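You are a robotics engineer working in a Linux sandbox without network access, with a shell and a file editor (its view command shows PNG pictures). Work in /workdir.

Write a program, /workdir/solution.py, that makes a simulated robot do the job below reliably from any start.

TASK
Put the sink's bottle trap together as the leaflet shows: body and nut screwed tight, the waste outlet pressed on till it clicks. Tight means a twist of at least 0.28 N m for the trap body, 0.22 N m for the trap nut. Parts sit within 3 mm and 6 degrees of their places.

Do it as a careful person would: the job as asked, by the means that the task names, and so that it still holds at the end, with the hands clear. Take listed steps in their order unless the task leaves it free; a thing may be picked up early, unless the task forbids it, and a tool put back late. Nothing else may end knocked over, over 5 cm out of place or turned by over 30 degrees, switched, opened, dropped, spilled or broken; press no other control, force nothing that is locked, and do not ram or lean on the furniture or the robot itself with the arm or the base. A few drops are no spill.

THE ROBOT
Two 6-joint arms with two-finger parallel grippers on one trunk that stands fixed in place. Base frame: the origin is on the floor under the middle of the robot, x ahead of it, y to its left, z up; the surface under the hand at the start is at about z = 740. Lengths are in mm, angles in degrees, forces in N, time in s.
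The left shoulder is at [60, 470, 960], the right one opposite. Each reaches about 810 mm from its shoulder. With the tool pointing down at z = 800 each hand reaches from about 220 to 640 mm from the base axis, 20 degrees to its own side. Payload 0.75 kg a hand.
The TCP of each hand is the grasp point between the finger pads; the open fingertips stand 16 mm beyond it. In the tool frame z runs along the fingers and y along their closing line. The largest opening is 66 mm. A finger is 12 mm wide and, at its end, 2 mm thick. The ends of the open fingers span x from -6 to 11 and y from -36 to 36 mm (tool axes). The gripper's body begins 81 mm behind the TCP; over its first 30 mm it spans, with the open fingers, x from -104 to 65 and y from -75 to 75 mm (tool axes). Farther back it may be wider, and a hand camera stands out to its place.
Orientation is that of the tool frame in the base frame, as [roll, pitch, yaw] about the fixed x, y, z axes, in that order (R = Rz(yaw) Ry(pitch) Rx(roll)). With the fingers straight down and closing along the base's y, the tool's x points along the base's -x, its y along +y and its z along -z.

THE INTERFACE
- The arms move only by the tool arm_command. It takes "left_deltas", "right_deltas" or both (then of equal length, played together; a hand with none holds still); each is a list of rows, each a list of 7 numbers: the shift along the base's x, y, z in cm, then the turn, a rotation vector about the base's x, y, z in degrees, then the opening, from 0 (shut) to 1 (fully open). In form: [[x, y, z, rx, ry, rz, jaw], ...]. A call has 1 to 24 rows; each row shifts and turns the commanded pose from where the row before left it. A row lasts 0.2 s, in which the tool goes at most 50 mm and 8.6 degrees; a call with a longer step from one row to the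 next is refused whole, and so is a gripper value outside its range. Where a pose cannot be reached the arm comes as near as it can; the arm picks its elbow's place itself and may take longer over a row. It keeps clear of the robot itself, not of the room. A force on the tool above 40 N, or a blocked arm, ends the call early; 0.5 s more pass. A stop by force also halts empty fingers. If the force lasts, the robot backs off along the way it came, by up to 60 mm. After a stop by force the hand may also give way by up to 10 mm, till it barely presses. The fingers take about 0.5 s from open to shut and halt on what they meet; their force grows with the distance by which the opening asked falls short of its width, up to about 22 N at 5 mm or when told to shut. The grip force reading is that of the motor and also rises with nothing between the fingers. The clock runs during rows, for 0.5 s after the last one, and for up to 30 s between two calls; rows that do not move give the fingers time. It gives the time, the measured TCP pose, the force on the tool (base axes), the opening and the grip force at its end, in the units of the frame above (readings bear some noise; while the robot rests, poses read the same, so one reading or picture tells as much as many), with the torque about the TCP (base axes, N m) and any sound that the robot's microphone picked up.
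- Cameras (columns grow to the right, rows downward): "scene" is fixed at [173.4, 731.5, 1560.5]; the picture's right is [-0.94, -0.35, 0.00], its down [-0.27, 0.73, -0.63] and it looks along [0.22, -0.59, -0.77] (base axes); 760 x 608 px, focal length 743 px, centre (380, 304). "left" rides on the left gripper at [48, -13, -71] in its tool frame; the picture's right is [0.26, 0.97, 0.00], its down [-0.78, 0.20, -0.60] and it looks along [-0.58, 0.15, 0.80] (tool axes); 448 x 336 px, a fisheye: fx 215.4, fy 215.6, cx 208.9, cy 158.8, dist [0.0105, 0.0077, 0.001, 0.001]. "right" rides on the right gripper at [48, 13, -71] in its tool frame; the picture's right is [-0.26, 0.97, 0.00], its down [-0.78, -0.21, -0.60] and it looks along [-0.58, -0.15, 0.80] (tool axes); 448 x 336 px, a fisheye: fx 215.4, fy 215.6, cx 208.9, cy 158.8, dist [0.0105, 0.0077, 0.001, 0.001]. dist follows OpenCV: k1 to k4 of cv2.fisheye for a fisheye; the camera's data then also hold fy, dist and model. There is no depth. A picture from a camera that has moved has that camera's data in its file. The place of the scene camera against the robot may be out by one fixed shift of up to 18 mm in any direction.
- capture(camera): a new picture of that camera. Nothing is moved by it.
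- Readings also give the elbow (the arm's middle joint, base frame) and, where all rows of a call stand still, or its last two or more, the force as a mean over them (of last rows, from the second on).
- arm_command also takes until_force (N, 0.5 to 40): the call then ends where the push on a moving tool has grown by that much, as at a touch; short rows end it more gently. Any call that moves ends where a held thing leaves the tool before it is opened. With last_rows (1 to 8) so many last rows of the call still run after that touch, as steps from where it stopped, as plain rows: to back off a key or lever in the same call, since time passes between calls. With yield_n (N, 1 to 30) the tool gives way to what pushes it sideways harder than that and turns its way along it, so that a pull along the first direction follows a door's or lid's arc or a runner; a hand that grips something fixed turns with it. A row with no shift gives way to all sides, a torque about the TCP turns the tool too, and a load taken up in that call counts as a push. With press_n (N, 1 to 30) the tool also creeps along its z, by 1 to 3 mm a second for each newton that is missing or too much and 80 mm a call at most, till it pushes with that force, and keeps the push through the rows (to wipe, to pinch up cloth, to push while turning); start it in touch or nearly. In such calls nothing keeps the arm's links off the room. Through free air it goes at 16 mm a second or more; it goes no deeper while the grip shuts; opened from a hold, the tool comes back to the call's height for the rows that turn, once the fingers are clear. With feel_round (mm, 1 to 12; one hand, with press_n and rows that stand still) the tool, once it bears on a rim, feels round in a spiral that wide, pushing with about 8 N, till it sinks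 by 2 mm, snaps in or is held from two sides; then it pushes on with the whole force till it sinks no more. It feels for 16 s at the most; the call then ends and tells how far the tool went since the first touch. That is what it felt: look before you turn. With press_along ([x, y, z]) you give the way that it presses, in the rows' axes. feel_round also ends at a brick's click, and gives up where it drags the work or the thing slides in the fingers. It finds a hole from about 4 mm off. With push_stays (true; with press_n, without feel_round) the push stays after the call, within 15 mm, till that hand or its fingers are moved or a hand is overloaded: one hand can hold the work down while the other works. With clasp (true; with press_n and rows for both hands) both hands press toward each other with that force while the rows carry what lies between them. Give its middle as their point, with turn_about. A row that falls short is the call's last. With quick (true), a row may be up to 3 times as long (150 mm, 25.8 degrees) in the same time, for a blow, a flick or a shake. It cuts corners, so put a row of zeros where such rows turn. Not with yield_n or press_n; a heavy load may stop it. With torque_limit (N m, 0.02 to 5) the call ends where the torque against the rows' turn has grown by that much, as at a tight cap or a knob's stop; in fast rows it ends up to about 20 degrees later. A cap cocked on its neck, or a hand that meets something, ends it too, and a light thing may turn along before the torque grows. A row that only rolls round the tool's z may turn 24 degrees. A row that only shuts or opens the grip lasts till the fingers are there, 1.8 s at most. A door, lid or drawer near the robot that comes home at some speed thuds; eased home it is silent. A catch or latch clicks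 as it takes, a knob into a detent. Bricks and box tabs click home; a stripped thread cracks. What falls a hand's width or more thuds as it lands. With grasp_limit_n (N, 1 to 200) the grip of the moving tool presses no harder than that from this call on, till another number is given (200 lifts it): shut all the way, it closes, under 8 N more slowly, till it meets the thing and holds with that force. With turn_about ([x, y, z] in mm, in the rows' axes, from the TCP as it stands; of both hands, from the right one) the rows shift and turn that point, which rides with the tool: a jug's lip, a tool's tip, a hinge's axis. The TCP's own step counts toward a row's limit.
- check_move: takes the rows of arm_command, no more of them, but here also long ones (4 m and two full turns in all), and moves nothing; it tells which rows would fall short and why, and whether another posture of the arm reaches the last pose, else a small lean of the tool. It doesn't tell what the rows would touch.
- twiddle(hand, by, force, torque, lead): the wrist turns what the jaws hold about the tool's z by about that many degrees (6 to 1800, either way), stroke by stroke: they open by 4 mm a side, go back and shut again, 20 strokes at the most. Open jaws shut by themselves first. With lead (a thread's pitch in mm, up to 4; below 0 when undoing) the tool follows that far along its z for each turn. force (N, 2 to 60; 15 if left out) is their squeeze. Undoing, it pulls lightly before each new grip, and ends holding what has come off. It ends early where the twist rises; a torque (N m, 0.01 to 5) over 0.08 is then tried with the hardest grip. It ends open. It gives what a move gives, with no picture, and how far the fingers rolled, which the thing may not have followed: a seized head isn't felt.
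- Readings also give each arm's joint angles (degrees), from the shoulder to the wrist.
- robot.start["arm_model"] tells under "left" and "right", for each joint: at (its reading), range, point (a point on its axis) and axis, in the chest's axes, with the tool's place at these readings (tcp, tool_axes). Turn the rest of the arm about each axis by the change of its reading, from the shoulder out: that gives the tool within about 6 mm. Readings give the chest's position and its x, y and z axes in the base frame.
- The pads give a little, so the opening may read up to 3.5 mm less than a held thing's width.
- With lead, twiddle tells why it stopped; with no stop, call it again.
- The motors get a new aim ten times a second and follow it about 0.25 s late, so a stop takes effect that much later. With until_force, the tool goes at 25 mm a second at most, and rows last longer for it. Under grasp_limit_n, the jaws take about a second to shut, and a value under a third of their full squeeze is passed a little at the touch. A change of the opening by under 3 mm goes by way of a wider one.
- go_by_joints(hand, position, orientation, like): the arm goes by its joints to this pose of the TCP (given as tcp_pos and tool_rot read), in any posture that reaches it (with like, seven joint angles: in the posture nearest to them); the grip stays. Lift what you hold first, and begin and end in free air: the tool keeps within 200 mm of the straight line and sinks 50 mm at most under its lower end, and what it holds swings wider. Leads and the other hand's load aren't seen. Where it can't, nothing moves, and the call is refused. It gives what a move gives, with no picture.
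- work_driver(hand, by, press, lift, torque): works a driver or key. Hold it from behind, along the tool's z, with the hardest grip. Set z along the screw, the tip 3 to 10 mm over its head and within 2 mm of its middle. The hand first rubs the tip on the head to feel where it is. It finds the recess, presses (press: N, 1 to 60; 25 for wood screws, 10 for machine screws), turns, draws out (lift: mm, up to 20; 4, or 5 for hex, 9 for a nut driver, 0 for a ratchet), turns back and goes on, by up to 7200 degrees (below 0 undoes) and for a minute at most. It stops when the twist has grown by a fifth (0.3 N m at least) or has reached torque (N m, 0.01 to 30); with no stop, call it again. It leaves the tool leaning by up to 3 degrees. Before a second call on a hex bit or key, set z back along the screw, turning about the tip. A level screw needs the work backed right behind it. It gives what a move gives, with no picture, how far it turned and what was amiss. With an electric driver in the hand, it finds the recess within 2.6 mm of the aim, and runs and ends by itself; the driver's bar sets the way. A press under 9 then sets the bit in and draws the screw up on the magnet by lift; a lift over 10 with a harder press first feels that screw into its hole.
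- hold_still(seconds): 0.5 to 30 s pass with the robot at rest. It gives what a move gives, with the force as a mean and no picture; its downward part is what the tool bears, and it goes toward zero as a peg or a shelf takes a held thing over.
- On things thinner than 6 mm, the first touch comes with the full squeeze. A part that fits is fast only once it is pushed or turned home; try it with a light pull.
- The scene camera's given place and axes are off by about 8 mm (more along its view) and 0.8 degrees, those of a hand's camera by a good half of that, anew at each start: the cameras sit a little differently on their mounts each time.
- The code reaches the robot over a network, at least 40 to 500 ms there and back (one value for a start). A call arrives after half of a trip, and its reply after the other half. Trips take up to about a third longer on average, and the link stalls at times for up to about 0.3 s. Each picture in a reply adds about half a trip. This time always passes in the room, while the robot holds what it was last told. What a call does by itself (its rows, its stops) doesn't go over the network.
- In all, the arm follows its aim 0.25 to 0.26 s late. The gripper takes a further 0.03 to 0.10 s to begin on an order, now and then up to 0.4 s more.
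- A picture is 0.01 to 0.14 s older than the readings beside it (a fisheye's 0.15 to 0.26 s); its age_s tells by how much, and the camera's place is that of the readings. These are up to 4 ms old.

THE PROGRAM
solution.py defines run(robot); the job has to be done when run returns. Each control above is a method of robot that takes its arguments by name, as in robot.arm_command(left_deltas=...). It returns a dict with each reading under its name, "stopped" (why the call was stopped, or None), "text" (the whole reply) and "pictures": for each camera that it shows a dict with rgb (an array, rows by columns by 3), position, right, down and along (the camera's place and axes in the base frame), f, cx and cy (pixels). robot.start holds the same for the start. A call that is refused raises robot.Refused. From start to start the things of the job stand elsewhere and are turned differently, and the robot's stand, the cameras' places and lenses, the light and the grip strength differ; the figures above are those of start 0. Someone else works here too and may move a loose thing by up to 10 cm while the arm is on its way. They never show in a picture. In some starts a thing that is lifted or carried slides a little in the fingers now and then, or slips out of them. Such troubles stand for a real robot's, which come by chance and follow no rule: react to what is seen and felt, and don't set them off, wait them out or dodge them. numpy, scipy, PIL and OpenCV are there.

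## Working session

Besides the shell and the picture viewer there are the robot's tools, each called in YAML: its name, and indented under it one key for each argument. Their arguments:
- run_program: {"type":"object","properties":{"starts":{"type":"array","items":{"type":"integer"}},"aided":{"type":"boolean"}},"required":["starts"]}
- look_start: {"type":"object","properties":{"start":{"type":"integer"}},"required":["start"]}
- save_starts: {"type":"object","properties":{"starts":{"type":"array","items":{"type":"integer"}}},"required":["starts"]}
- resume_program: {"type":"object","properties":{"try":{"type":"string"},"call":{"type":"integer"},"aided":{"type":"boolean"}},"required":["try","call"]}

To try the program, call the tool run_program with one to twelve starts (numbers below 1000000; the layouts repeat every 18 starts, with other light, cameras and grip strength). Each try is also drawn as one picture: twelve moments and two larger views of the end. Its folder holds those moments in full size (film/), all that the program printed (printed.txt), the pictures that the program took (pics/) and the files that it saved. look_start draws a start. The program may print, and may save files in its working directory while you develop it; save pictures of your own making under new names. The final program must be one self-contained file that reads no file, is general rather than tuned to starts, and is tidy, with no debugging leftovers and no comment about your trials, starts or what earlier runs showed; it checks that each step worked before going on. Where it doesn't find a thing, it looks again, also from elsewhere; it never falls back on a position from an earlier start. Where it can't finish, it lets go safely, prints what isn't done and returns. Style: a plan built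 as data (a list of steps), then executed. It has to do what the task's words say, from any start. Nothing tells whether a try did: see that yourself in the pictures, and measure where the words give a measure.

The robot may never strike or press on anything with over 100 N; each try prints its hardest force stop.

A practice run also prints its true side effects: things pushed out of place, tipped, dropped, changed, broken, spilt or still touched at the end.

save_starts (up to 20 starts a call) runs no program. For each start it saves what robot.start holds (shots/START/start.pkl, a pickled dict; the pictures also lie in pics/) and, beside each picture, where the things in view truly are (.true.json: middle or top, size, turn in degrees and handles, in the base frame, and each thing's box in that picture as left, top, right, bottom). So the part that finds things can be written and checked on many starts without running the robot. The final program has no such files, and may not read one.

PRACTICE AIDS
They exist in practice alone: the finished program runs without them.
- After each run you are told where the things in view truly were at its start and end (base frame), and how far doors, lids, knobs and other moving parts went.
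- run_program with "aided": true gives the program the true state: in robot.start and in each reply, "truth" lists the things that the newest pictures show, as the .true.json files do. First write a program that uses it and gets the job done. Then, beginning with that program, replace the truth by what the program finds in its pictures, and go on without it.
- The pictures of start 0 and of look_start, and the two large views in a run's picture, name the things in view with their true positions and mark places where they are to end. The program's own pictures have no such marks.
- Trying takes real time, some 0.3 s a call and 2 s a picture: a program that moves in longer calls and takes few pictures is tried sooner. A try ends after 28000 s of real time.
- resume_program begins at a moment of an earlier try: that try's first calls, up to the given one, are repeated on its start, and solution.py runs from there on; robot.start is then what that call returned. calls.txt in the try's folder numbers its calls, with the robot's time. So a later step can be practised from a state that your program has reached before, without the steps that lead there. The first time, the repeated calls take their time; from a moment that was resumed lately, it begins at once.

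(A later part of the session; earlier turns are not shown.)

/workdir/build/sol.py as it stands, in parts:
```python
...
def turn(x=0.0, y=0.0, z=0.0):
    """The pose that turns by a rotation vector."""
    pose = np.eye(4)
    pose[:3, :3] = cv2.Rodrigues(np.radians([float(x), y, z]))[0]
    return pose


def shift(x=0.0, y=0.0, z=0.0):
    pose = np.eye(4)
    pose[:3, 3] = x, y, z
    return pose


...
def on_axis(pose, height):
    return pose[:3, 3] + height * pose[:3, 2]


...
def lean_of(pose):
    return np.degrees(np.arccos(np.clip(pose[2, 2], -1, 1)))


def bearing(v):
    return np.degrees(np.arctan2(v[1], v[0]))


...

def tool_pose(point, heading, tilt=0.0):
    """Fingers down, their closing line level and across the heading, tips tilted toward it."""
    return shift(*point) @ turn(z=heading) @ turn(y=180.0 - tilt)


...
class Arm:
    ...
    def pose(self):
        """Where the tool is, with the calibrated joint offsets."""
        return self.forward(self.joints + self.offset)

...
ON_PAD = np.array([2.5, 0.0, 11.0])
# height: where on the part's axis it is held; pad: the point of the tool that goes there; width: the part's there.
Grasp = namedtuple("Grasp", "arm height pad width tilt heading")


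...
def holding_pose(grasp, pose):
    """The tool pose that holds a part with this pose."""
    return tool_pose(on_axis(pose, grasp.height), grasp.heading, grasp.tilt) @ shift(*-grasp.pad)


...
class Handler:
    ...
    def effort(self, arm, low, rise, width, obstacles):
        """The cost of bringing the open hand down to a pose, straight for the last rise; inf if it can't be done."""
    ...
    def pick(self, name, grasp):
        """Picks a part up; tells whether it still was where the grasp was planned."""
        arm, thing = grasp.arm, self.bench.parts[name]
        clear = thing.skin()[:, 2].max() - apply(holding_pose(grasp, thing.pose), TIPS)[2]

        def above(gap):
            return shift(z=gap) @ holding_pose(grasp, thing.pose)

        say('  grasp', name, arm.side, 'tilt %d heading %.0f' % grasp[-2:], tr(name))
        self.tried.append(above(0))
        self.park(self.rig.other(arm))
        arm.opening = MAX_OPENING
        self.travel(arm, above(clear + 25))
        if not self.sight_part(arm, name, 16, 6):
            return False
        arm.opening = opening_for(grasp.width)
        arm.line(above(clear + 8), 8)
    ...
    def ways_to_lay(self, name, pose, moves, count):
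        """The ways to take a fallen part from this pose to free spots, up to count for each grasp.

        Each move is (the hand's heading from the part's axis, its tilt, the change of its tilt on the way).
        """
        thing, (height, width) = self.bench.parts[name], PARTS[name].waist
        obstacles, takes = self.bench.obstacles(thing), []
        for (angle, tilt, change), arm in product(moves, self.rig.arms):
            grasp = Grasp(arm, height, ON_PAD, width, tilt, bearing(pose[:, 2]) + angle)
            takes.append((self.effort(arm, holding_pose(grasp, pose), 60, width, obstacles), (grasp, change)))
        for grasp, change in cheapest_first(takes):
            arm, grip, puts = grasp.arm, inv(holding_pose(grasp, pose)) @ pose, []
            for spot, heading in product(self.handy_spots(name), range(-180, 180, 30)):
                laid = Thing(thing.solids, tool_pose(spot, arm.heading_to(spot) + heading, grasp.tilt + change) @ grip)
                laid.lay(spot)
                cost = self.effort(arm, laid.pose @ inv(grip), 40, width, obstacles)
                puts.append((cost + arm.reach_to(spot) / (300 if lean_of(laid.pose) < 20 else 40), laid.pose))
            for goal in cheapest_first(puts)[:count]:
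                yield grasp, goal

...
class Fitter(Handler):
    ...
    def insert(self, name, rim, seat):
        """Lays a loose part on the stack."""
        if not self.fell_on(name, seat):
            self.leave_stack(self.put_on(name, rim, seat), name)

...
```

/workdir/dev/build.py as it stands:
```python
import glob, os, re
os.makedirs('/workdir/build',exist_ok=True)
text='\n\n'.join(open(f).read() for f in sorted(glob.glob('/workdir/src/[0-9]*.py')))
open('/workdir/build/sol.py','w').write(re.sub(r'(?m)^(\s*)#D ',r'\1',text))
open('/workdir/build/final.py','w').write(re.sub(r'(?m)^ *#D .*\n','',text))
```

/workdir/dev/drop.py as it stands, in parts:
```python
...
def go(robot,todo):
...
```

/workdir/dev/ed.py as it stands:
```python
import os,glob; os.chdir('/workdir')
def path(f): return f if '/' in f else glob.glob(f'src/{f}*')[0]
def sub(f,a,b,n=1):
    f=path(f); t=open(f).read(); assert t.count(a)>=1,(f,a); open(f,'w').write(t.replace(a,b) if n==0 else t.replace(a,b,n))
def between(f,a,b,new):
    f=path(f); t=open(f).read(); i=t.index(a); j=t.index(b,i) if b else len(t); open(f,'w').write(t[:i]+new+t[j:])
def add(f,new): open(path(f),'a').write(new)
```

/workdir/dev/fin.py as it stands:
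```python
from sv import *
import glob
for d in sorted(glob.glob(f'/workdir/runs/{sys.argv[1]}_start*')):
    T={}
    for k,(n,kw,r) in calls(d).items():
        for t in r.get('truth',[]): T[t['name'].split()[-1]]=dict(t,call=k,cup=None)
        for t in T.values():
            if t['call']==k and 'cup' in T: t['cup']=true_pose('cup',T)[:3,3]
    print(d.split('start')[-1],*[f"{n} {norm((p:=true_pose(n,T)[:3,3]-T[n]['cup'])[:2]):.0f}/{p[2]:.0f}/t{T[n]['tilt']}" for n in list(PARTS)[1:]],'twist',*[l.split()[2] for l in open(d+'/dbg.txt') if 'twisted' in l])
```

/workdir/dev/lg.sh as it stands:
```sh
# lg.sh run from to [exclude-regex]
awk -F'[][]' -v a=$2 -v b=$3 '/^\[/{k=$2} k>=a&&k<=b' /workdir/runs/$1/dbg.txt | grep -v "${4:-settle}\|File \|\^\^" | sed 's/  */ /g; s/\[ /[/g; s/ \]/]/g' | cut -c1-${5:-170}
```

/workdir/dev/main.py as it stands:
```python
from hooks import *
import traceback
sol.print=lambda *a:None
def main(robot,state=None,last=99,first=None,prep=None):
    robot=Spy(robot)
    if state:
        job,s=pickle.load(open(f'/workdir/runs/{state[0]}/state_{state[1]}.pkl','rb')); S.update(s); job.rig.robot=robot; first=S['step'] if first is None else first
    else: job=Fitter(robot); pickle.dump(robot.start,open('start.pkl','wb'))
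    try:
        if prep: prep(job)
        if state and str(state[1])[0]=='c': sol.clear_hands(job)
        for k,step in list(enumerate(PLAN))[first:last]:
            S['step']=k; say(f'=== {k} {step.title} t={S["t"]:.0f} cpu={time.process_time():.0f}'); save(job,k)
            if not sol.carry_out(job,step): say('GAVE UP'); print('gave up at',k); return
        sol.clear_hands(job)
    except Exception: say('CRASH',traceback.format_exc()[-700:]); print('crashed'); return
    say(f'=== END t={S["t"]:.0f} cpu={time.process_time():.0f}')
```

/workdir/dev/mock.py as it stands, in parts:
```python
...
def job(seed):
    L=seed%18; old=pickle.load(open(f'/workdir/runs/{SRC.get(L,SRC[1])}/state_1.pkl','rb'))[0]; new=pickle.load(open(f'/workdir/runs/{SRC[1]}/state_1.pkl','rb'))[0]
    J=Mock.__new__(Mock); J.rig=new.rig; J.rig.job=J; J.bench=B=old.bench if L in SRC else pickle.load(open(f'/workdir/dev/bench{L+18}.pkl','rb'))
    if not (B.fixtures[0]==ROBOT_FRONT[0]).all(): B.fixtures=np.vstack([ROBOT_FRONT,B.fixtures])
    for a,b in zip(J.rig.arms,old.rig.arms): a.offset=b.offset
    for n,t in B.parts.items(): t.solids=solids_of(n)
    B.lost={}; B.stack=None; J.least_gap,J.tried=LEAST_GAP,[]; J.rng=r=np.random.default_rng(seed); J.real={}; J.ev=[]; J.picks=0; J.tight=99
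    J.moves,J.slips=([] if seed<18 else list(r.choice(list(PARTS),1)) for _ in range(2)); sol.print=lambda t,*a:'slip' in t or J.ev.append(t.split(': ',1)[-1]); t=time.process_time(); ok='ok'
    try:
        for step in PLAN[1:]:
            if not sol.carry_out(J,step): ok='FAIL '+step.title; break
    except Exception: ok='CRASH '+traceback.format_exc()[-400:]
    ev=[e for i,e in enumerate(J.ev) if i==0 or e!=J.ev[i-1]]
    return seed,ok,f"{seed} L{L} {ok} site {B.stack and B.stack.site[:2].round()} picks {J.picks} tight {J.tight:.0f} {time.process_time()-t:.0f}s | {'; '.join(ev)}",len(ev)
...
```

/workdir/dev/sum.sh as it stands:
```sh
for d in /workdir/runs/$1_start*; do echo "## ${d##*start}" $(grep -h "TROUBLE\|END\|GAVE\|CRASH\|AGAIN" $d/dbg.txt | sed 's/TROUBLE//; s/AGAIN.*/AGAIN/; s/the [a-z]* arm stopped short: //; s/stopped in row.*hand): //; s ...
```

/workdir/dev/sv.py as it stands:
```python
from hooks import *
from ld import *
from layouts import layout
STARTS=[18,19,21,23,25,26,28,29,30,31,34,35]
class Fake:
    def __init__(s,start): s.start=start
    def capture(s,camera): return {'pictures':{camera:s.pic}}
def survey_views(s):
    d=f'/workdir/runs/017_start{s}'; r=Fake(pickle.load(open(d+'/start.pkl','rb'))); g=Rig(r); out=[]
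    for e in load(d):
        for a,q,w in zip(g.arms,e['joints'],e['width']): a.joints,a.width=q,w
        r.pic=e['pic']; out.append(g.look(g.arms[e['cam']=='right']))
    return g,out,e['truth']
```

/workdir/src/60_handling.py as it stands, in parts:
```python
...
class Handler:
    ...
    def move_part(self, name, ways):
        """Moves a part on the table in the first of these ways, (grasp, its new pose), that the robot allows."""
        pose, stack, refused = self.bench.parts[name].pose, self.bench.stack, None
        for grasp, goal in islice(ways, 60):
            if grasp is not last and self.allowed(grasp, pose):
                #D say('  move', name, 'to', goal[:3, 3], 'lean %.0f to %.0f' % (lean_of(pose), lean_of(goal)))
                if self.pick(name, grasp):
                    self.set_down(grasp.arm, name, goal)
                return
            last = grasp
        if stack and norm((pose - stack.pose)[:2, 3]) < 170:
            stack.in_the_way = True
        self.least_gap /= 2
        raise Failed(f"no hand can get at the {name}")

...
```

```bash
cd /workdir && sed -i 's/pose, stack, refused = /pose, stack, last = /' src/60_handling.py && python3 dev/build.py && cd dev && python3 mock.py 0 18 v | head -20; time python3 mock.py 18 126 | head -30
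```

```text
0 L0 ok site [395. 115.] picks 8 tight 22 3s | 
1 L1 ok site [365. 224.] picks 10 tight 22 4s | 
2 L2 ok site [395.  85.] picks 8 tight 25 3s | 
3 L3 ok site [386. -65.] picks 9 tight 18 2s | 
4 L4 ok site [346.  16.] picks 8 tight 23 3s | 
5 L5 ok site [376.  66.] picks 8 tight 15 3s | 
6 L6 ok site [366. -46.] picks 9 tight 25 3s | 
7 L7 ok site [346.  16.] picks 8 tight 18 3s | 
8 L8 ok site [ 365. -165.] picks 12 tight 28 4s | 
9 L9 ok site [366.  66.] picks 8 tight 47 2s | 
10 L10 ok site [ 395. -185.] picks 11 tight 38 4s | 
11 L11 ok site [494. 144.] picks 9 tight 26 3s | 
12 L12 ok site [ 345. -165.] picks 9 tight 24 3s | 
13 L13 ok site [396.  65.] picks 8 tight 19 3s | 
14 L14 ok site [366.  76.] picks 8 tight 22 3s | 
15 L15 ok site [445.  85.] picks 10 tight 29 4s | 
16 L16 ok site [345. 195.] picks 9 tight 41 3s | 
17 L17 ok site [346.   6.] picks 8 tight 23 3s | 
18 of 18
18 L0 ok site [395. 115.] picks 12 tight 16 5s | slip pipe [510. 240.] lean 90 hd -161; no hand can get at the pipe.; moved sieve [520. 160.] lean 0 hd 0
29 L11 FAIL stand the cup ready site None picks 1 tight 99 2s | slip cup [610. 220.] lean 90 hd -108; no hand can get at the cup.
48 L12 FAIL put the pipe in site [ 345. -165.] picks 6 tight 32 1s | moved seal [360. 310.] lean 0 hd 0; slip pipe [ 630. -110.] lean 90 hd 79; no hand can get at the pipe.
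51 L15 ok site [445.  85.] picks 13 tight 29 6s | moved pipe [ 430. -220.] lean 0 hd 0; slip sieve [ 390. -300.] lean 88 hd -174; no hand can get at the sieve.
57 L3 ok site [386. -56.] picks 13 tight 19 5s | moved cup [560. 150.] lean 0 hd 0; slip nut [480. -90.] lean 90 hd 147; no hand can get at the nut.; move_stack
59 L5 FAIL press the outlet on site [376.  66.] picks 8 tight 15 35s | slip washer [280.  90.] lean 0 hd 0; moved outlet [610.   0.] lean 0 hd 0; no hand can get at the outlet.
70 L16 FAIL put the pipe in site [345. 195.] picks 4 tight 60 1s | slip pipe [610. 110.] lean 90 hd 54; no hand can get at the pipe.
75 L3 ok site [386. -56.] picks 11 tight 14 14s | slip seal [450. 360.] lean 0 hd 0; moved nut [490. -50.] lean 0 hd 0; no hand can get at the nut.; move_stack
77 L5 FAIL press the outlet on site [376.  66.] picks 8 tight 15 3s | moved cup [460. 150.] lean 0 hd 0; slip outlet [570.  30.] lean 77 hd 5; no hand can get at the outlet.
93 L3 FAIL put the sieve in site [386. -65.] picks 10 tight 20 3s | moved sieve [ 580. -210.] lean 0 hd 0; slip sieve [ 670. -210.] lean 88 hd 140; no hand can get at the sieve.
96 L6 FAIL screw the nut on site [366. -46.] picks 7 tight 25 3s | slip nut [ 720. -140.] lean 90 hd 121; no hand can get at the nut.
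97 L7 FAIL screw the nut on site [346.  16.] picks 7 tight 42 2s | moved seal [290. 400.] lean 0 hd 0; slip nut [600. -40.] lean 90 hd -69; no hand can get at the nut.
100 L10 ok site [ 395. -185.] picks 18 tight 10 9s | moved outlet [ 630. -180.] lean 0 hd 0; slip outlet [ 680. -160.] lean 180 hd 107; the right hand has no free way.
110 L2 ok site [346.  26.] picks 12 tight 25 6s | moved washer [300.   0.] lean 0 hd 0; slip sieve [480.  20.] lean 88 hd 135; no hand can get at the sieve.; move_stack
121 L13 ok site [396.  65.] picks 12 tight 11 8s | moved body [340. 320.] lean 0 hd 0; slip nut [400. 160.] lean 90 hd 73; the left hand has no free way.
100 of 108
real	5m15.191s
user	10m20.807s
sys	0m1.107s
```

```bash
cd /workdir && cat > /tmp/e.py <<'E'
import sys; sys.path.insert(0,'/workdir/dev')
from ed import *
sub('60','''# height: where on the part's axis it is held; pad: the point of the tool that goes there; width: the part's there.
Grasp = namedtuple("Grasp", "arm height pad width tilt heading")
''','''# height: where on the part's axis it is held; pad: the point of the tool that goes there; width: the part's there;
# bank: how far the hand leans to the side.
Grasp = namedtuple("Grasp", "arm height pad width tilt heading bank", defaults=[0])
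''')
sub('60','''    return tool_pose(on_axis(pose, grasp.height), grasp.heading, grasp.tilt) @ shift(*-grasp.pad)
''','''    return tool_pose(on_axis(pose, grasp.height), grasp.heading, grasp.tilt, grasp.bank) @ shift(*-grasp.pad)
''')
sub('60',"'tilt %d heading %.0f' % grasp[-2:]","'tilt %d heading %.0f bank %d' % grasp[-3:]")
sub('10','''def tool_pose(point, heading, tilt=0.0):
    """Fingers down, their closing line level and across the heading, tips tilted toward it."""
    return shift(*point) @ turn(z=heading) @ turn(y=180.0 - tilt)
''','''def tool_pose(point, heading, tilt=0.0, bank=0.0):
    """Fingers down, their closing line across the heading, tips tilted toward it and banked to its left."""
    return shift(*point) @ turn(z=heading) @ turn(x=bank) @ turn(y=180.0 - tilt)
''')
sub('60','''        for (angle, tilt, change), arm in product(moves, self.rig.arms):
            grasp = Grasp(arm, height, ON_PAD, width, tilt, bearing(pose[:, 2]) + angle)
            takes.append((self.effort(arm, holding_pose(grasp, pose), 60, width, obstacles), (grasp, change)))
''','''        banks = (0,) if name == "body" or lean_of(pose) > 100 else (0, -20, 20)
        for (angle, tilt, change), arm, bank in product(moves, self.rig.arms, banks):
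            grasp = Grasp(arm, height, ON_PAD, width, tilt, bearing(pose[:, 2]) + angle, bank)
            cost = self.effort(arm, holding_pose(grasp, pose), 60, width, obstacles)
            takes.append((cost + abs(bank) / 5, (grasp, change)))
''')
E
python3 /tmp/e.py && python3 dev/build.py; cat dev/drop.py; cd dev; python3 - <<'E' | cut -c1-250
from mock import *
for r in Pool(2).map(job,[29,48,70,77,93,96,97,100,121],1): print(r[2])
E
```

```text
from main import *
def drop(job,name,tilt,turned,spin=0):
    spot=job.handy_spots(name)[3]
    arm,h=job.fetch(name,spot,20)
    P=tool_pose(spot+95*UP,arm.heading_to(spot)+turned,tilt)@turn(z=spin)
    P=shift(z=max(0,765-apply(P,HAND_POINTS)[:,2].min()))@P
    job.travel(arm,P); job.let_go(arm,66,0); job.bench.lose(name,spot); job.park(arm); say('--- dropped',name,tr(name))
def recover(job,name):
    spot=job.bench.lost[name] if name in job.bench.lost else job.bench.floor_at(job.bench.parts[name].pose[:3,3])
    arm,h=job.fetch(name,np.array([380.,0,740]),20); job.set_down(arm,name,arm.origin); say('--- recovered',name,tr(name))
def go(robot,todo):
    def prep(job):
        sol.carry_out(job,PLAN[0]); save(job,1)
        for k,(name,*a) in enumerate(todo):
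            if not sol.carry_out(job,Step('d',lambda j:drop(j,name,*a),{})): continue
            S['step']=1; save(job,'d%d'%S['calls'])
            sol.ATTEMPTS=2; sol.carry_out(job,Step('r',lambda j:recover(j,name),{})); sol.ATTEMPTS=4
    main(robot,prep=prep,first=0,last=0)
29 L11 ok site [494. 144.] picks 12 tight 19 5s | slip cup [610. 220.] lean 90 hd -108; moved sieve [420. 210.] lean 0 hd 0
48 L12 ok site [ 345. -165.] picks 14 tight 24 5s | moved seal [360. 310.] lean 0 hd 0; slip pipe [ 630. -110.] lean 90 hd 79
70 L16 FAIL put the pipe in site [345. 195.] picks 4 tight 60 1s | slip pipe [610. 110.] lean 90 hd 54; no hand can get at the pipe.
77 L5 ok site [376.  66.] picks 12 tight 15 7s | moved cup [460. 150.] lean 0 hd 0; slip outlet [570.  30.] lean 77 hd 5
93 L3 ok site [386. -65.] picks 12 tight 14 6s | moved sieve [ 580. -210.] lean 0 hd 0; slip sieve [ 670. -210.] lean 88 hd 140
96 L6 FAIL screw the nut on site [366. -46.] picks 7 tight 25 3s | slip nut [ 720. -140.] lean 90 hd 121; no hand can get at the nut.
97 L7 FAIL screw the nut on site [346.  16.] picks 7 tight 42 3s | moved seal [290. 400.] lean 0 hd 0; slip nut [600. -40.] lean 90 hd -69; no hand can get at the nut.
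100 L10 FAIL press the outlet on site [ 395. -185.] picks 17 tight 10 10s | moved outlet [ 630. -180.] lean 0 hd 0; slip outlet [ 680. -160.] lean 180 hd 107; the right hand has no free way.
121 L13 ok site [396.  65.] picks 12 tight 11 8s | moved body [340. 320.] lean 0 hd 0; slip nut [400. 160.] lean 90 hd 73; the left hand has no free way.
```

```bash
cd /workdir && cat > dev/sol_mix.py <<'E'
import sys; sys.path.insert(0,'/workdir/dev')
from drop import *
TODO={109:[('body',80,0),('nut',80,0),('body',70,-30)],110:[('body',80,30),('outlet',80,0),('nut',70,30)],140:[('pipe',80,40),('sieve',80,0),('cup',80,0)]}
def run(robot):
    s=int(os.getcwd().split('start')[-1])
    go(robot,TODO[s]) if s in TODO else main(robot)
E
cp dev/sol_mix.py solution.py
```

```text
(no output)
```

run_program:
  starts: [206,209,211,216,217,218,219,220,221,109,110,140]
  aided: true

```text
start 206: the program ran to its end; ended at 1084 s after 678 calls; force stops 0; side effects: none; picture: runs/026_start206/film.png
truly, at the start (base frame, mm): trap cup middle [463.0, 209.0, 773.0], turned -28.0 degrees; black trap seal middle [266.0, 413.0, 754.0], turned -94.0 degrees; inlet pipe middle [372.0, 234.0, 790.0], turned -29.0 degrees; red washer middle [405.0, 107.0, 744.0], turned 162.0 degrees; waste sieve middle [345.0, -8.0, 762.0], turned -29.0 degrees; trap body middle [376.0, 320.0, 786.0], turned 173.0 degrees; trap nut middle [310.0, 87.0, 752.0], turned 108.0 degrees; waste outlet middle [506.0, -116.0, 761.0], turned -4.0 degrees; blue tray middle [358.0, -25.0, 746.0], turned -90.0 degrees; blue tray middle [329.0, 374.0, 746.0], turned -94.0 degrees; bottle trap leaflet middle [646.0, 311.0, 873.0], turned -92.0 degrees
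truly, at the end (base frame, mm): trap cup middle [358.0, -165.0, 773.0], turned -140.0 degrees; black trap seal middle [358.0, -165.0, 794.0], turned 149.0 degrees; inlet pipe middle [358.0, -165.0, 886.0], turned -62.0 degrees; waste sieve middle [358.0, -164.0, 959.0], turned -34.0 degrees; trap body middle [367.0, -176.0, 838.0], turned -53.0 degrees; trap nut middle [358.0, -165.0, 881.0], turned 71.0 degrees; waste outlet middle [358.0, -165.0, 941.0], turned 50.0 degrees; blue tray middle [329.0, 374.0, 746.0], turned -94.0 degrees; bottle trap leaflet middle [646.0, 311.0, 873.0], turned -92.0 degrees; blue tray middle [360.0, -24.0, 746.0], turned -90.0 degrees

start 209: the program ran to its end; ended at 869 s after 536 calls; force stops 0; side effects: none; picture: runs/026_start209/film.png
truly, at the start (base frame, mm): trap cup middle [595.0, 206.0, 773.0], turned -126.0 degrees; black trap seal middle [450.0, 434.0, 754.0], turned -94.0 degrees; inlet pipe middle [451.0, -58.0, 794.0], turned 131.0 degrees; red washer middle [428.0, 246.0, 744.0], turned 168.0 degrees; waste sieve middle [385.0, 132.0, 758.0], turned 103.0 degrees; trap body middle [600.0, 432.0, 786.0], turned -19.0 degrees; trap nut middle [461.0, -171.0, 752.0], turned 34.0 degrees; waste outlet middle [523.0, -51.0, 765.0], turned 91.0 degrees; blue tray middle [512.0, 395.0, 746.0], turned -94.0 degrees; blue tray middle [518.0, -22.0, 746.0], turned -90.0 degrees
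truly, at the end (base frame, mm): trap cup middle [342.0, 8.0, 773.0], turned -6.0 degrees; black trap seal middle [342.0, 9.0, 794.0], turned 87.0 degrees; inlet pipe middle [342.0, 9.0, 886.0], turned -66.0 degrees; waste sieve middle [342.0, 8.0, 959.0], turned 107.0 degrees; trap body middle [347.0, 22.0, 838.0], turned 69.0 degrees; trap nut middle [342.0, 8.0, 881.0], turned 151.0 degrees; waste outlet middle [342.0, 9.0, 941.0], turned 107.0 degrees; blue tray middle [512.0, 395.0, 746.0], turned -94.0 degrees

start 211: the program ran to its end; ended at 924 s after 572 calls; force stops 0; side effects: none; picture: runs/026_start211/film.png
truly, at the start (base frame, mm): trap cup middle [396.0, 90.0, 773.0], turned 177.0 degrees; black trap seal middle [284.0, 345.0, 754.0], turned -88.0 degrees; inlet pipe middle [443.0, -189.0, 790.0], turned -138.0 degrees; red washer middle [234.0, 153.0, 744.0], turned 23.0 degrees; waste sieve middle [301.0, 43.0, 758.0], turned -135.0 degrees; trap body middle [400.0, 299.0, 786.0], turned 100.0 degrees; trap nut middle [475.0, 127.0, 752.0], turned -169.0 degrees; waste outlet middle [333.0, -204.0, 761.0], turned 87.0 degrees; blue tray middle [358.0, -75.0, 746.0], turned -90.0 degrees; blue tray middle [351.0, 312.0, 746.0], turned -88.0 degrees; bottle trap leaflet middle [654.0, 253.0, 873.0], turned -90.0 degrees
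truly, at the end (base frame, mm): trap cup middle [392.0, 64.0, 773.0], turned -173.0 degrees; black trap seal middle [392.0, 64.0, 794.0], turned -82.0 degrees; inlet pipe middle [392.0, 64.0, 886.0], turned -112.0 degrees; waste sieve middle [392.0, 64.0, 959.0], turned -142.0 degrees; trap body middle [397.0, 78.0, 838.0], turned 69.0 degrees; trap nut middle [392.0, 64.0, 881.0], turned -103.0 degrees; waste outlet middle [392.0, 64.0, 941.0], turned 68.0 degrees; blue tray middle [351.0, 312.0, 746.0], turned -88.0 degrees; bottle trap leaflet middle [654.0, 253.0, 873.0], turned -90.0 degrees; blue tray middle [358.0, -75.0, 746.0], turned -90.0 degrees

start 216: the program ran to its end; ended at 1081 s after 630 calls; force stops 0; side effects: none; picture: runs/026_start216/film.png
truly, at the start (base frame, mm): trap cup middle [391.0, 164.0, 773.0], turned -10.0 degrees; black trap seal middle [328.0, 378.0, 754.0], turned -81.0 degrees; inlet pipe middle [531.0, 203.0, 790.0], turned 147.0 degrees; red washer middle [274.0, 160.0, 744.0], turned -125.0 degrees; waste sieve middle [518.0, 131.0, 758.0], turned 79.0 degrees; trap body middle [450.0, 327.0, 786.0], turned 83.0 degrees; trap nut middle [331.0, -172.0, 752.0], turned 65.0 degrees; waste outlet middle [322.0, 17.0, 765.0], turned -52.0 degrees; blue tray middle [408.0, -25.0, 746.0], turned -90.0 degrees; blue tray middle [397.0, 353.0, 746.0], turned -81.0 degrees
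truly, at the end (base frame, mm): trap cup middle [391.0, 113.0, 773.0], turned 2.0 degrees; black trap seal middle [391.0, 113.0, 794.0], turned -22.0 degrees; waste sieve middle [391.0, 113.0, 959.0], turned 67.0 degrees; trap body middle [395.0, 127.0, 838.0], turned 72.0 degrees; trap nut middle [391.0, 113.0, 881.0], turned 25.0 degrees; waste outlet middle [391.0, 113.0, 941.0], turned -24.0 degrees; blue tray middle [397.0, 353.0, 746.0], turned -81.0 degrees; bottle trap leaflet middle [678.0, 355.0, 873.0], turned -88.0 degrees

start 217: the program ran to its end; ended at 1039 s after 597 calls; force stops 0; side effects: none; picture: runs/026_start217/film.png
truly, at the start (base frame, mm): trap cup middle [533.0, 184.0, 773.0], turned -43.0 degrees; black trap seal middle [417.0, 397.0, 754.0], turned -90.0 degrees; inlet pipe middle [381.0, -7.0, 794.0], turned 24.0 degrees; red washer middle [446.0, 150.0, 744.0], turned 102.0 degrees; waste sieve middle [313.0, 151.0, 758.0], turned 167.0 degrees; trap body middle [530.0, 389.0, 786.0], turned -29.0 degrees; trap nut middle [405.0, -157.0, 752.0], turned -154.0 degrees; waste outlet middle [538.0, -178.0, 761.0], turned -175.0 degrees; blue tray middle [482.0, 363.0, 746.0], turned -90.0 degrees; blue tray middle [458.0, -25.0, 746.0], turned -90.0 degrees; bottle trap leaflet middle [748.0, 279.0, 873.0], turned -86.0 degrees
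truly, at the end (base frame, mm): trap cup middle [410.0, 119.0, 773.0], turned 84.0 degrees; black trap seal middle [410.0, 119.0, 794.0], turned 61.0 degrees; inlet pipe middle [410.0, 119.0, 886.0], turned 35.0 degrees; waste sieve middle [410.0, 119.0, 959.0], turned -171.0 degrees; trap body middle [415.0, 133.0, 838.0], turned 69.0 degrees; trap nut middle [410.0, 119.0, 881.0], turned 99.0 degrees; waste outlet middle [410.0, 119.0, 941.0], turned -143.0 degrees; blue tray middle [482.0, 363.0, 746.0], turned -90.0 degrees

start 218: the program ran to its end; ended at 1051 s after 562 calls; force stops 0; side effects: none; picture: runs/026_start218/film.png
truly, at the start (base frame, mm): trap cup middle [437.0, 70.0, 773.0], turned -110.0 degrees; black trap seal middle [293.0, 299.0, 754.0], turned -96.0 degrees; inlet pipe middle [515.0, -203.0, 790.0], turned -65.0 degrees; red washer middle [272.0, -5.0, 744.0], turned -63.0 degrees; waste sieve middle [455.0, -26.0, 758.0], turned 35.0 degrees; trap body middle [454.0, 279.0, 786.0], turned -61.0 degrees; trap nut middle [283.0, 75.0, 752.0], turned 158.0 degrees; waste outlet middle [301.0, -225.0, 765.0], turned -158.0 degrees; blue tray middle [344.0, -197.0, 746.0], turned -82.0 degrees; blue tray middle [354.0, 257.0, 746.0], turned -96.0 degrees; bottle trap leaflet middle [643.0, 138.0, 873.0], turned -83.0 degrees
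truly, at the end (base frame, mm): trap cup middle [391.0, 87.0, 773.0], turned 48.0 degrees; black trap seal middle [391.0, 87.0, 794.0], turned 120.0 degrees; inlet pipe middle [391.0, 87.0, 886.0], turned -35.0 degrees; waste sieve middle [391.0, 88.0, 959.0], turned 2.0 degrees; trap body middle [396.0, 100.0, 838.0], turned 69.0 degrees; trap nut middle [391.0, 87.0, 881.0], turned 146.0 degrees; waste outlet middle [391.0, 87.0, 941.0], turned 167.0 degrees; blue tray middle [354.0, 257.0, 746.0], turned -96.0 degrees; blue tray middle [344.0, -197.0, 746.0], turned -82.0 degrees

start 219: the program ran to its end; ended at 932 s after 596 calls; force stops 0; side effects: none; picture: runs/026_start219/film.png
truly, at the start (base frame, mm): trap cup middle [482.0, 104.0, 773.0], turned -96.0 degrees; black trap seal middle [393.0, 350.0, 754.0], turned -90.0 degrees; inlet pipe middle [427.0, -183.0, 790.0], turned 120.0 degrees; red washer middle [343.0, 431.0, 744.0], turned 163.0 degrees; waste sieve middle [529.0, -210.0, 758.0], turned -111.0 degrees; trap body middle [385.0, 98.0, 782.0], turned 59.0 degrees; trap nut middle [552.0, -44.0, 756.0], turned 101.0 degrees; waste outlet middle [579.0, 46.0, 761.0], turned -105.0 degrees; blue tray middle [458.0, -75.0, 746.0], turned -90.0 degrees; blue tray middle [458.0, 315.0, 746.0], turned -90.0 degrees
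truly, at the end (base frame, mm): trap cup middle [387.0, -63.0, 777.0], turned 159.0 degrees; black trap seal middle [387.0, -63.0, 798.0], turned -99.0 degrees; inlet pipe middle [387.0, -63.0, 890.0], turned 105.0 degrees; trap body middle [397.0, -74.0, 842.0], turned -47.0 degrees; trap nut middle [387.0, -63.0, 885.0], turned 137.0 degrees; waste outlet middle [387.0, -63.0, 945.0], turned -123.0 degrees; blue tray middle [458.0, 315.0, 746.0], turned -90.0 degrees; blue tray middle [458.0, -74.0, 746.0], turned -90.0 degrees

start 220: the program ran to its end; ended at 1120 s after 552 calls; force stops 0; side effects: none; picture: runs/026_start220/film.png
truly, at the start (base frame, mm): trap cup middle [531.0, 24.0, 773.0], turned 31.0 degrees; black trap seal middle [288.0, 322.0, 754.0], turned -88.0 degrees; inlet pipe middle [513.0, -89.0, 794.0], turned -12.0 degrees; red washer middle [496.0, 129.0, 744.0], turned 94.0 degrees; waste sieve middle [441.0, 25.0, 758.0], turned 137.0 degrees; trap body middle [382.0, 312.0, 786.0], turned -115.0 degrees; trap nut middle [303.0, 95.0, 752.0], turned 19.0 degrees; waste outlet middle [562.0, -194.0, 761.0], turned 106.0 degrees; blue tray middle [409.0, -131.0, 746.0], turned -88.0 degrees; blue tray middle [354.0, 289.0, 746.0], turned -88.0 degrees; bottle trap leaflet middle [705.0, 216.0, 873.0], turned -87.0 degrees
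truly, at the end (base frame, mm): trap cup middle [345.0, 6.0, 773.0], turned 126.0 degrees; black trap seal middle [345.0, 6.0, 794.0], turned 43.0 degrees; inlet pipe middle [345.0, 6.0, 886.0], turned 4.0 degrees; waste sieve middle [345.0, 6.0, 959.0], turned -167.0 degrees; trap body middle [354.0, -5.0, 838.0], turned -49.0 degrees; trap nut middle [345.0, 6.0, 881.0], turned -24.0 degrees; waste outlet middle [345.0, 6.0, 941.0], turned 168.0 degrees; blue tray middle [354.0, 289.0, 746.0], turned -88.0 degrees; blue tray middle [409.0, -131.0, 746.0], turned -88.0 degrees

start 221: the program ran to its end; ended at 1122 s after 648 calls; force stops 0; side effects: none; picture: runs/026_start221/film.png
truly, at the start (base frame, mm): trap cup middle [432.0, 115.0, 773.0], turned 38.0 degrees; black trap seal middle [349.0, 396.0, 754.0], turned -83.0 degrees; inlet pipe middle [449.0, -57.0, 794.0], turned -59.0 degrees; red washer middle [336.0, 138.0, 744.0], turned -15.0 degrees; waste sieve middle [536.0, 183.0, 758.0], turned -159.0 degrees; trap body middle [369.0, 306.0, 786.0], turned 166.0 degrees; trap nut middle [380.0, -84.0, 756.0], turned -168.0 degrees; waste outlet middle [553.0, -36.0, 761.0], turned -108.0 degrees; blue tray middle [408.0, -70.0, 746.0], turned -76.0 degrees; blue tray middle [418.0, 370.0, 746.0], turned -83.0 degrees; bottle trap leaflet middle [697.0, 296.0, 873.0], turned -95.0 degrees
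truly, at the end (base frame, mm): trap cup middle [378.0, 67.0, 773.0], turned -108.0 degrees; black trap seal middle [378.0, 67.0, 794.0], turned 137.0 degrees; waste sieve middle [377.0, 67.0, 959.0], turned -161.0 degrees; trap body middle [382.0, 81.0, 838.0], turned 71.0 degrees; trap nut middle [378.0, 67.0, 881.0], turned -174.0 degrees; waste outlet middle [377.0, 67.0, 941.0], turned -57.0 degrees; blue tray middle [418.0, 370.0, 746.0], turned -83.0 degrees; blue tray middle [408.0, -70.0, 746.0], turned -76.0 degrees; bottle trap leaflet middle [697.0, 296.0, 873.0], turned -95.0 degrees

start 109: the program ran to its end; ended at 654 s after 403 calls; force stops 0; side effects: none; picture: runs/026_start109/film.png
truly, at the start (base frame, mm): trap cup middle [533.0, 184.0, 773.0], turned -43.0 degrees; black trap seal middle [417.0, 397.0, 754.0], turned -90.0 degrees; inlet pipe middle [381.0, -7.0, 794.0], turned 24.0 degrees; red washer middle [446.0, 150.0, 744.0], turned 102.0 degrees; waste sieve middle [313.0, 151.0, 758.0], turned 167.0 degrees; trap body middle [530.0, 389.0, 786.0], turned -29.0 degrees; trap nut middle [405.0, -157.0, 752.0], turned -154.0 degrees; waste outlet middle [538.0, -178.0, 761.0], turned -175.0 degrees; blue tray middle [482.0, 363.0, 746.0], turned -90.0 degrees; blue tray middle [458.0, -25.0, 746.0], turned -90.0 degrees; bottle trap leaflet middle [748.0, 279.0, 873.0], turned -86.0 degrees
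truly, at the end (base frame, mm): trap cup middle [533.0, 184.0, 773.0], turned -43.0 degrees; black trap seal middle [417.0, 397.0, 754.0], turned -90.0 degrees; inlet pipe middle [381.0, -7.0, 794.0], turned 24.0 degrees; red washer middle [446.0, 150.0, 744.0], turned 102.0 degrees; waste sieve middle [313.0, 151.0, 758.0], turned 167.0 degrees; trap body middle [277.0, 290.0, 782.0], turned -139.0 degrees; trap nut middle [320.0, -252.0, 752.0], turned 113.0 degrees; waste outlet middle [538.0, -178.0, 761.0], turned -175.0 degrees; blue tray middle [482.0, 363.0, 746.0], turned -90.0 degrees

start 110: the program ran to its end; ended at 765 s after 444 calls; force stops 0; side effects: none; picture: runs/026_start110/film.png
truly, at the start (base frame, mm): trap cup middle [437.0, 70.0, 773.0], turned -110.0 degrees; black trap seal middle [293.0, 300.0, 754.0], turned -96.0 degrees; inlet pipe middle [515.0, -203.0, 790.0], turned -64.0 degrees; red washer middle [272.0, -5.0, 744.0], turned -63.0 degrees; waste sieve middle [455.0, -26.0, 758.0], turned 35.0 degrees; trap body middle [454.0, 279.0, 786.0], turned -61.0 degrees; trap nut middle [283.0, 75.0, 752.0], turned 158.0 degrees; waste outlet middle [301.0, -224.0, 765.0], turned -158.0 degrees; blue tray middle [354.0, 258.0, 746.0], turned -96.0 degrees; blue tray middle [344.0, -196.0, 746.0], turned -82.0 degrees; bottle trap leaflet middle [643.0, 138.0, 873.0], turned -83.0 degrees
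truly, at the end (base frame, mm): trap cup middle [437.0, 70.0, 773.0], turned -110.0 degrees; black trap seal middle [293.0, 299.0, 754.0], turned -96.0 degrees; inlet pipe middle [515.0, -203.0, 790.0], turned -65.0 degrees; red washer middle [272.0, -5.0, 744.0], turned -63.0 degrees; waste sieve middle [455.0, -26.0, 758.0], turned 35.0 degrees; trap body middle [378.0, -337.0, 782.0], turned -31.0 degrees; trap nut middle [445.0, 240.0, 756.0], turned 171.0 degrees; waste outlet middle [294.0, -231.0, 765.0], turned -156.0 degrees; blue tray middle [354.0, 258.0, 746.0], turned -96.0 degrees; blue tray middle [344.0, -197.0, 746.0], turned -82.0 degrees

start 140: the program ran to its end; ended at 526 s after 331 calls; force stops 0; side effects: none; picture: runs/026_start140/film.png
truly, at the start (base frame, mm): trap cup middle [312.0, 80.0, 773.0], turned 30.0 degrees; black trap seal middle [293.0, 343.0, 754.0], turned -86.0 degrees; inlet pipe middle [446.0, 126.0, 790.0], turned 86.0 degrees; red washer middle [300.0, 161.0, 744.0], turned 88.0 degrees; waste sieve middle [455.0, -226.0, 758.0], turned 112.0 degrees; trap body middle [356.0, 252.0, 786.0], turned -173.0 degrees; trap nut middle [509.0, -31.0, 752.0], turned 143.0 degrees; waste outlet middle [349.0, -243.0, 761.0], turned -165.0 degrees; blue tray middle [317.0, -68.0, 746.0], turned -88.0 degrees; blue tray middle [361.0, 313.0, 746.0], turned -86.0 degrees; bottle trap leaflet middle [671.0, 260.0, 873.0], turned -102.0 degrees
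truly, at the end (base frame, mm): trap cup middle [286.0, 63.0, 773.0], turned 73.0 degrees; black trap seal middle [293.0, 343.0, 754.0], turned -86.0 degrees; inlet pipe middle [362.0, -12.0, 794.0], turned 5.0 degrees; red washer middle [300.0, 161.0, 744.0], turned 88.0 degrees; waste sieve middle [348.0, -73.0, 762.0], turned 131.0 degrees; trap body middle [356.0, 252.0, 786.0], turned -173.0 degrees; trap nut middle [509.0, -31.0, 752.0], turned 143.0 degrees; waste outlet middle [349.0, -243.0, 761.0], turned -165.0 degrees; blue tray middle [361.0, 313.0, 746.0], turned -86.0 degrees; blue tray middle [317.0, -68.0, 746.0], turned -88.0 degrees; bottle trap leaflet middle [671.0, 260.0, 873.0], turned -102.0 degrees
```

```bash
cd /workdir && cp build/final.py solution.py && rm -rf src_026 && cp -r src src_026; sh dev/sum.sh 026; cd dev; python3 fin.py 026 2>&1 | cut -c1-200 | head -14; for s in 109 110 140; do grep -h -- "--- \|  move \|grasp " ../runs/026_start$s/dbg.txt | sed 's/  */ /g' | cut -c1-110 | grep -v "grasp.* t0$"; done | head -50
```

```text
## 109 [403] === END t=654 cpu=67
## 110 [349] out of reach [444] === END t=765 cpu=74
## 140 [236] out of reach [331] === END t=526 cpu=44
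## 206 [382] AGAIN [431] AGAIN [441] the washer is not seen at its seat [628] AGAIN [664] AGAIN [678] === END t=1084 cpu=61
## 209 [271] AGAIN [536] === END t=870 cpu=49
## 211 [282] AGAIN [572] === END t=924 cpu=56
## 216 [277] AGAIN [465] the cup is not in the fingers [478] clearing the stack is not where it was [630] === END t=1081 cpu=62
## 217 [290] AGAIN [412] there is no room to hold the cup [597] === END t=1039 cpu=59
## 218 [242] AGAIN [259] AGAIN [307] AGAIN [318] AGAIN [328] AGAIN [562] === END t=1051 cpu=50
## 219 [596] === END t=932 cpu=52
## 220 [552] === END t=1120 cpu=54
## 221 [624] AGAIN [648] === END t=1121 cpu=57
109 seal 243/12/t0 body 271/0/t0 pipe 244/4/t0 washer 93/0/t0 nut 485/0/t0 outlet 362/0/t0 sieve 222/0/t0 twist
110 seal 271/12/t0 body 406/0/t0 pipe 284/0/t0 washer 181/0/t0 nut 170/4/t0 outlet 333/4/t0 sieve 98/0/t0 twist
140 seal 280/12/t0 body 209/4/t0 pipe 107/4/t0 washer 99/0/t0 nut 242/0/t0 outlet 312/0/t0 sieve 149/4/t0 twist
206 seal 0/52/t0 body 1/56/t0 pipe 0/96/t0 washer 1/140/t0 nut 0/129/t0 outlet 0/180/t0 sieve 1/200/t0 twist 0.50 0.36
209 seal 1/52/t0 body 1/56/t0 pipe 1/96/t0 washer 0/140/t0 nut 0/129/t0 outlet 1/180/t0 sieve 0/200/t0 twist 0.48 0.42
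211 seal 0/52/t0 body 1/56/t0 pipe 0/96/t0 washer 0/140/t0 nut 0/129/t0 outlet 0/180/t0 sieve 0/200/t0 twist 0.55 0.35
216 seal 0/52/t0 body 1/56/t0 pipe 0/96/t0 washer 0/140/t0 nut 0/129/t0 outlet 0/180/t0 sieve 0/200/t0 twist 0.54 0.37
217 seal 0/52/t0 body 1/56/t0 pipe 0/96/t0 washer 0/140/t0 nut 0/129/t0 outlet 0/180/t0 sieve 0/200/t0 twist 0.52 0.37
218 seal 0/52/t0 body 1/56/t0 pipe 0/96/t0 washer 0/140/t0 nut 0/129/t0 outlet 0/180/t0 sieve 1/200/t0 twist 0.59 0.35
219 seal 0/52/t0 body 0/56/t0 pipe 0/96/t0 washer 0/140/t0 nut 0/129/t0 outlet 0/180/t0 sieve 0/200/t0 twist 0.54 0.38
220 seal 0/52/t0 body 1/56/t0 pipe 0/96/t0 washer 0/140/t0 nut 0/129/t0 outlet 0/180/t0 sieve 0/200/t0 twist 0.47 0.38
221 seal 0/52/t0 body 1/56/t0 pipe 1/96/t0 washer 1/140/t0 nut 0/129/t0 outlet 1/180/t0 sieve 1/200/t0 twist 0.36 0.39
[70] --- dropped body body [469. 53.] z727 yaw96 t100
[90] move body to [249. 304.6 776.9] lean 100 to 100
[90] grasp body left tilt 0 heading -172 bank 0 body [469. 53.] z727 yaw96 t100
[119] move body to [320. 310. 740.] lean 99 to 0
[119] grasp body left tilt -35 heading -5 bank 0 body [286. 283.] z725 yaw-97 t93
[163] --- recovered body body [312. 300.] z740 yaw-139 t0
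[183] --- dropped nut nut [ 274. -134.] z740 yaw107 t180
[213] move nut to [ 315.8 -270.9 764.5] lean 179 to 91
[213] grasp nut right tilt -35 heading 369 bank 0 nut [ 274. -134.] z740 yaw107 t180
[240] move nut to [ 310.9 -267.4 764.4] lean 90 to 90
[240] grasp nut right tilt -30 heading 70 bank 0 nut [ 319. -257.] z734 yaw160 t90
[261] move nut to [ 320. -260. 740.] lean 90 to 0
[261] grasp nut right tilt -45 heading 38 bank 0 nut [ 322. -258.] z734 yaw129 t90
[306] --- recovered nut nut [ 320. -252.] z740 yaw113 t0
[329] --- dropped body body [479. -20.] z729 yaw-156 t93
[352] move body to [290. 300. 740.] lean 94 to 0
[352] grasp body left tilt 45 heading 293 bank 0 body [479. -20.] z729 yaw-156 t93
[398] --- recovered body body [277. 290.] z740 yaw-139 t0
[41] move body to [350. -60. 740.] lean 0 to 0
[81] --- dropped body body [ 435. -156.] z738 yaw-35 t93
[165] move body to [ 360. -330. 740.] lean 94 to 0
[165] grasp body right tilt -20 heading 56 bank 0 body [ 435. -156.] z738 yaw-35 t93
[218] --- recovered body body [ 378. -337.] z740 yaw-31 t0
[233] --- dropped outlet outlet [ 322. -170.] z726 yaw171 t75
[252] move outlet to [ 290. -230. 744.] lean 74 to 0
[252] grasp outlet right tilt 45 heading 50 bank 0 outlet [ 322. -170.] z726 yaw171 t75
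[298] --- recovered outlet outlet [ 294. -231.] z744 yaw-156 t0
[316] --- dropped nut nut [275. 122.] z740 yaw-59 t180
[335] move nut to [298.2 418.4 764.2] lean 180 to 90
[335] grasp nut left tilt -35 heading 269 bank 0 nut [275. 122.] z740 yaw-59 t180
[366] move nut to [292.9 421.3 763.9] lean 180 to 90
[366] grasp nut left tilt -35 heading 302 bank 0 nut [273. 121.] z740 yaw-58 t180
[398] move nut to [440. 240. 744.] lean 90 to 0
[398] grasp nut left tilt -45 heading -104 bank 0 nut [300. 414.] z738 yaw-15 t90
[439] --- recovered nut nut [445. 240.] z744 yaw171 t0
[56] --- dropped pipe pipe [351. -85.] z738 yaw64 t90
[75] move pipe to [360. -20. 744.] lean 90 to 0
[75] grasp pipe right tilt -20 heading 154 bank 0 pipe [351. -85.] z738 yaw64 t90
[123] --- recovered pipe pipe [362. -12.] z744 yaw5 t0
[146] --- dropped sieve sieve [347. -74.] z744 yaw131 t0
[187] --- recovered sieve sieve [348. -73.] z744 yaw131 t0
[202] --- dropped cup cup [420. 94.] z740 yaw54 t180
[221] move cup to [274.2 88.9 768.7] lean 179 to 90
[221] grasp cup left tilt -35 heading 47 bank 0 cup [420. 94.] z740 yaw54 t180
[252] move cup to [398.1 125.4 769.3] lean 179 to 91
[252] grasp cup left tilt -35 heading 73 bank 0 cup [420. 91.] z740 yaw48 t180
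[281] move cup to [290. 60. 740.] lean 91 to 0
[281] grasp cup left tilt -45 heading 48 bank 0 cup [416. 153.] z734 yaw-42 t90
[326] --- recovered cup cup [286. 63.] z740 yaw73 t0
```

```bash
cd /workdir && sh dev/lg.sh 026_start206 428 455 "travel\|settle" 170 | head -24; echo; sh dev/lg.sh 026_start216 440 492 "travel\|xx" 170 | head -30; echo; grep "twist" runs/026_start221/dbg.txt | head -16 | cut -c1-100
```

```text
[428] load change [0.1 -0.1 -0.5] [-0. -0.1 0.2] q 0.77 180 w 38.0
[428] stack moved [-0.2 0.5 0.6] err [1.2 -2. -1.] tilt [0.1 -0.6] q 0.87/179 0.80/188 0.66/214 rel [1.1 0.1 200.1] [1. -1. 201.]
[429] hover [0.4 -0. 199.5]
[430] entered [0. 1. 193.2] rim 196 F [-0.2 -0.3 3.]
[431] AGAIN [-1.7 -0.2 187.5] F [-1.8 -0.6 1.9]
[433] down [-0.8 -0. 147.5] F [-0.8 1. 1.7]
[436] seated [0.2 -0.2 140.] F [-3.7 -2.5 8.2] washer [364. -166.] z880 yaw133 t1 | cup [363. -164.] z740 yaw-152 t0
[441] stack moved [0.4 -0.3 -0.6] err [1.7 -3.7 -1.7] tilt [-0.3 -0.7] q 0.79/290
[441] sits washer 0.52 washer [364. -165.] z880 yaw133 t0 | cup [363. -164.] z740 yaw-152 t0
[441] TROUBLE the washer is not seen at its seat
[448] stack moved [2. 1.9 1.5] err [3.1 -1.5 -0.2] tilt [-0.2 -0.5] q 0.81/282
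[450] stack moved [0.1 -1.1 -0.4] err [3.4 -3.4 -0.6] tilt [-0.5 -0.6] q 0.80/281 0.78/294
[452] stack moved [0.8 0.1 -0.2] err [5.1 -3.5 -0.8] tilt [-0.5 -0.8] q 0.80/281 0.77/293 0.84/288
[452] sits washer 0.80 0.76 0.76 washer [364. -165.] z880 yaw133 t0 | cup [363. -164.] z740 yaw-152 t0
[452] === 7 screw the nut on t=721 cpu=43
[452] grasps [5.1]
[453] grasp nut right tilt 8 heading 81 bank 0 nut [310. 87.] z740 yaw108 t0
[455] sight nut moved [-2.4 0.4 0.2] err [3.7 -0.2 0.2] tilt [-0.2 -0.6] q 0.82 233

[440] stack moved [0.2 -0.7 -0.5] err [1.6 -0.3 0.9] tilt [-0.2 0.4] q 0.75/260 0.85/259 0.74/255
[440] place outlet [62. 88. 92.] err [2.8 0.2 -4.]
[440] lift 74 spout err [2.4 0.4 0.9] tilt [-0.2 0.4] yaw -0
[443] stack moved [0. -0.4 0.3] err [1.5 -1.2 1.1] tilt [-0.4 0.4] q 0.72/256
[451] settle 7 [-0.1 -0.2 -0. 0.6 -0.6 0.9]
[452] gripped nut 47.7 miss [0.7 -0.4 -0.4]
[459] stack moved [5.9 2.6 -2.6] err [9.2 5.7 76.6] tilt [0.3 0.4] q 0.40/343
[461] stack moved [-1.1 0.7 1.9] err [6.2 7.2 78.5] tilt [0.5 1.] q 0.38/336 0.42/336
[462] settle 1 [0.1 0.1 0.2 -0.4 -0.6 -0.2]
[464] settle 1 [0.1 -0.6 0.4 -0.6 -0.2 0.6]
[465] holder 50.8 [0.3 0.8 -0.6]
[465] TROUBLE the cup is not in the fingers
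[478] stack moved [3.2 -1.6 -2.8] err [-4.2 13.2 27.9] tilt [-0.2 0.4] q 0.24/294
[478] TROUBLE clearing the stack is not where it was

[276]    twist Mz 0.44 fr 0.09 lag -1.16 holder -0.43 54.0 56.6
[277]    twist Mz 0.45 fr 0.09 lag -1.38 holder -0.41 54.0 56.6
[278]    twist Mz 0.42 fr 0.09 lag -1.16 holder -0.33 54.0 56.6
[279]    twist Mz 0.35 fr 0.09 lag -1.07 holder -0.29 53.5 56.6
[281]   twisted 0.36 body [395.  61.] z839 yaw76 t1 | body [395.  61.] z839 yaw76 t1 | cup [393.  47
[519]    twist Mz 0.21 fr 0.03 lag -1.40 holder -0.11 47.9 56.8
[520]    twist Mz 0.32 fr 0.03 lag -1.24 holder -0.17 47.9 56.8
[521]    twist Mz 0.34 fr 0.03 lag -1.19 holder -0.28 47.8 56.8
[522]    twist Mz 0.42 fr 0.03 lag -1.39 holder -0.31 47.8 56.8
[524]   twisted 0.39 nut [389.  58.] z915 yaw-174 t1 | body [394.  72.] z842 yaw71 t1 | cup [391.  5
```

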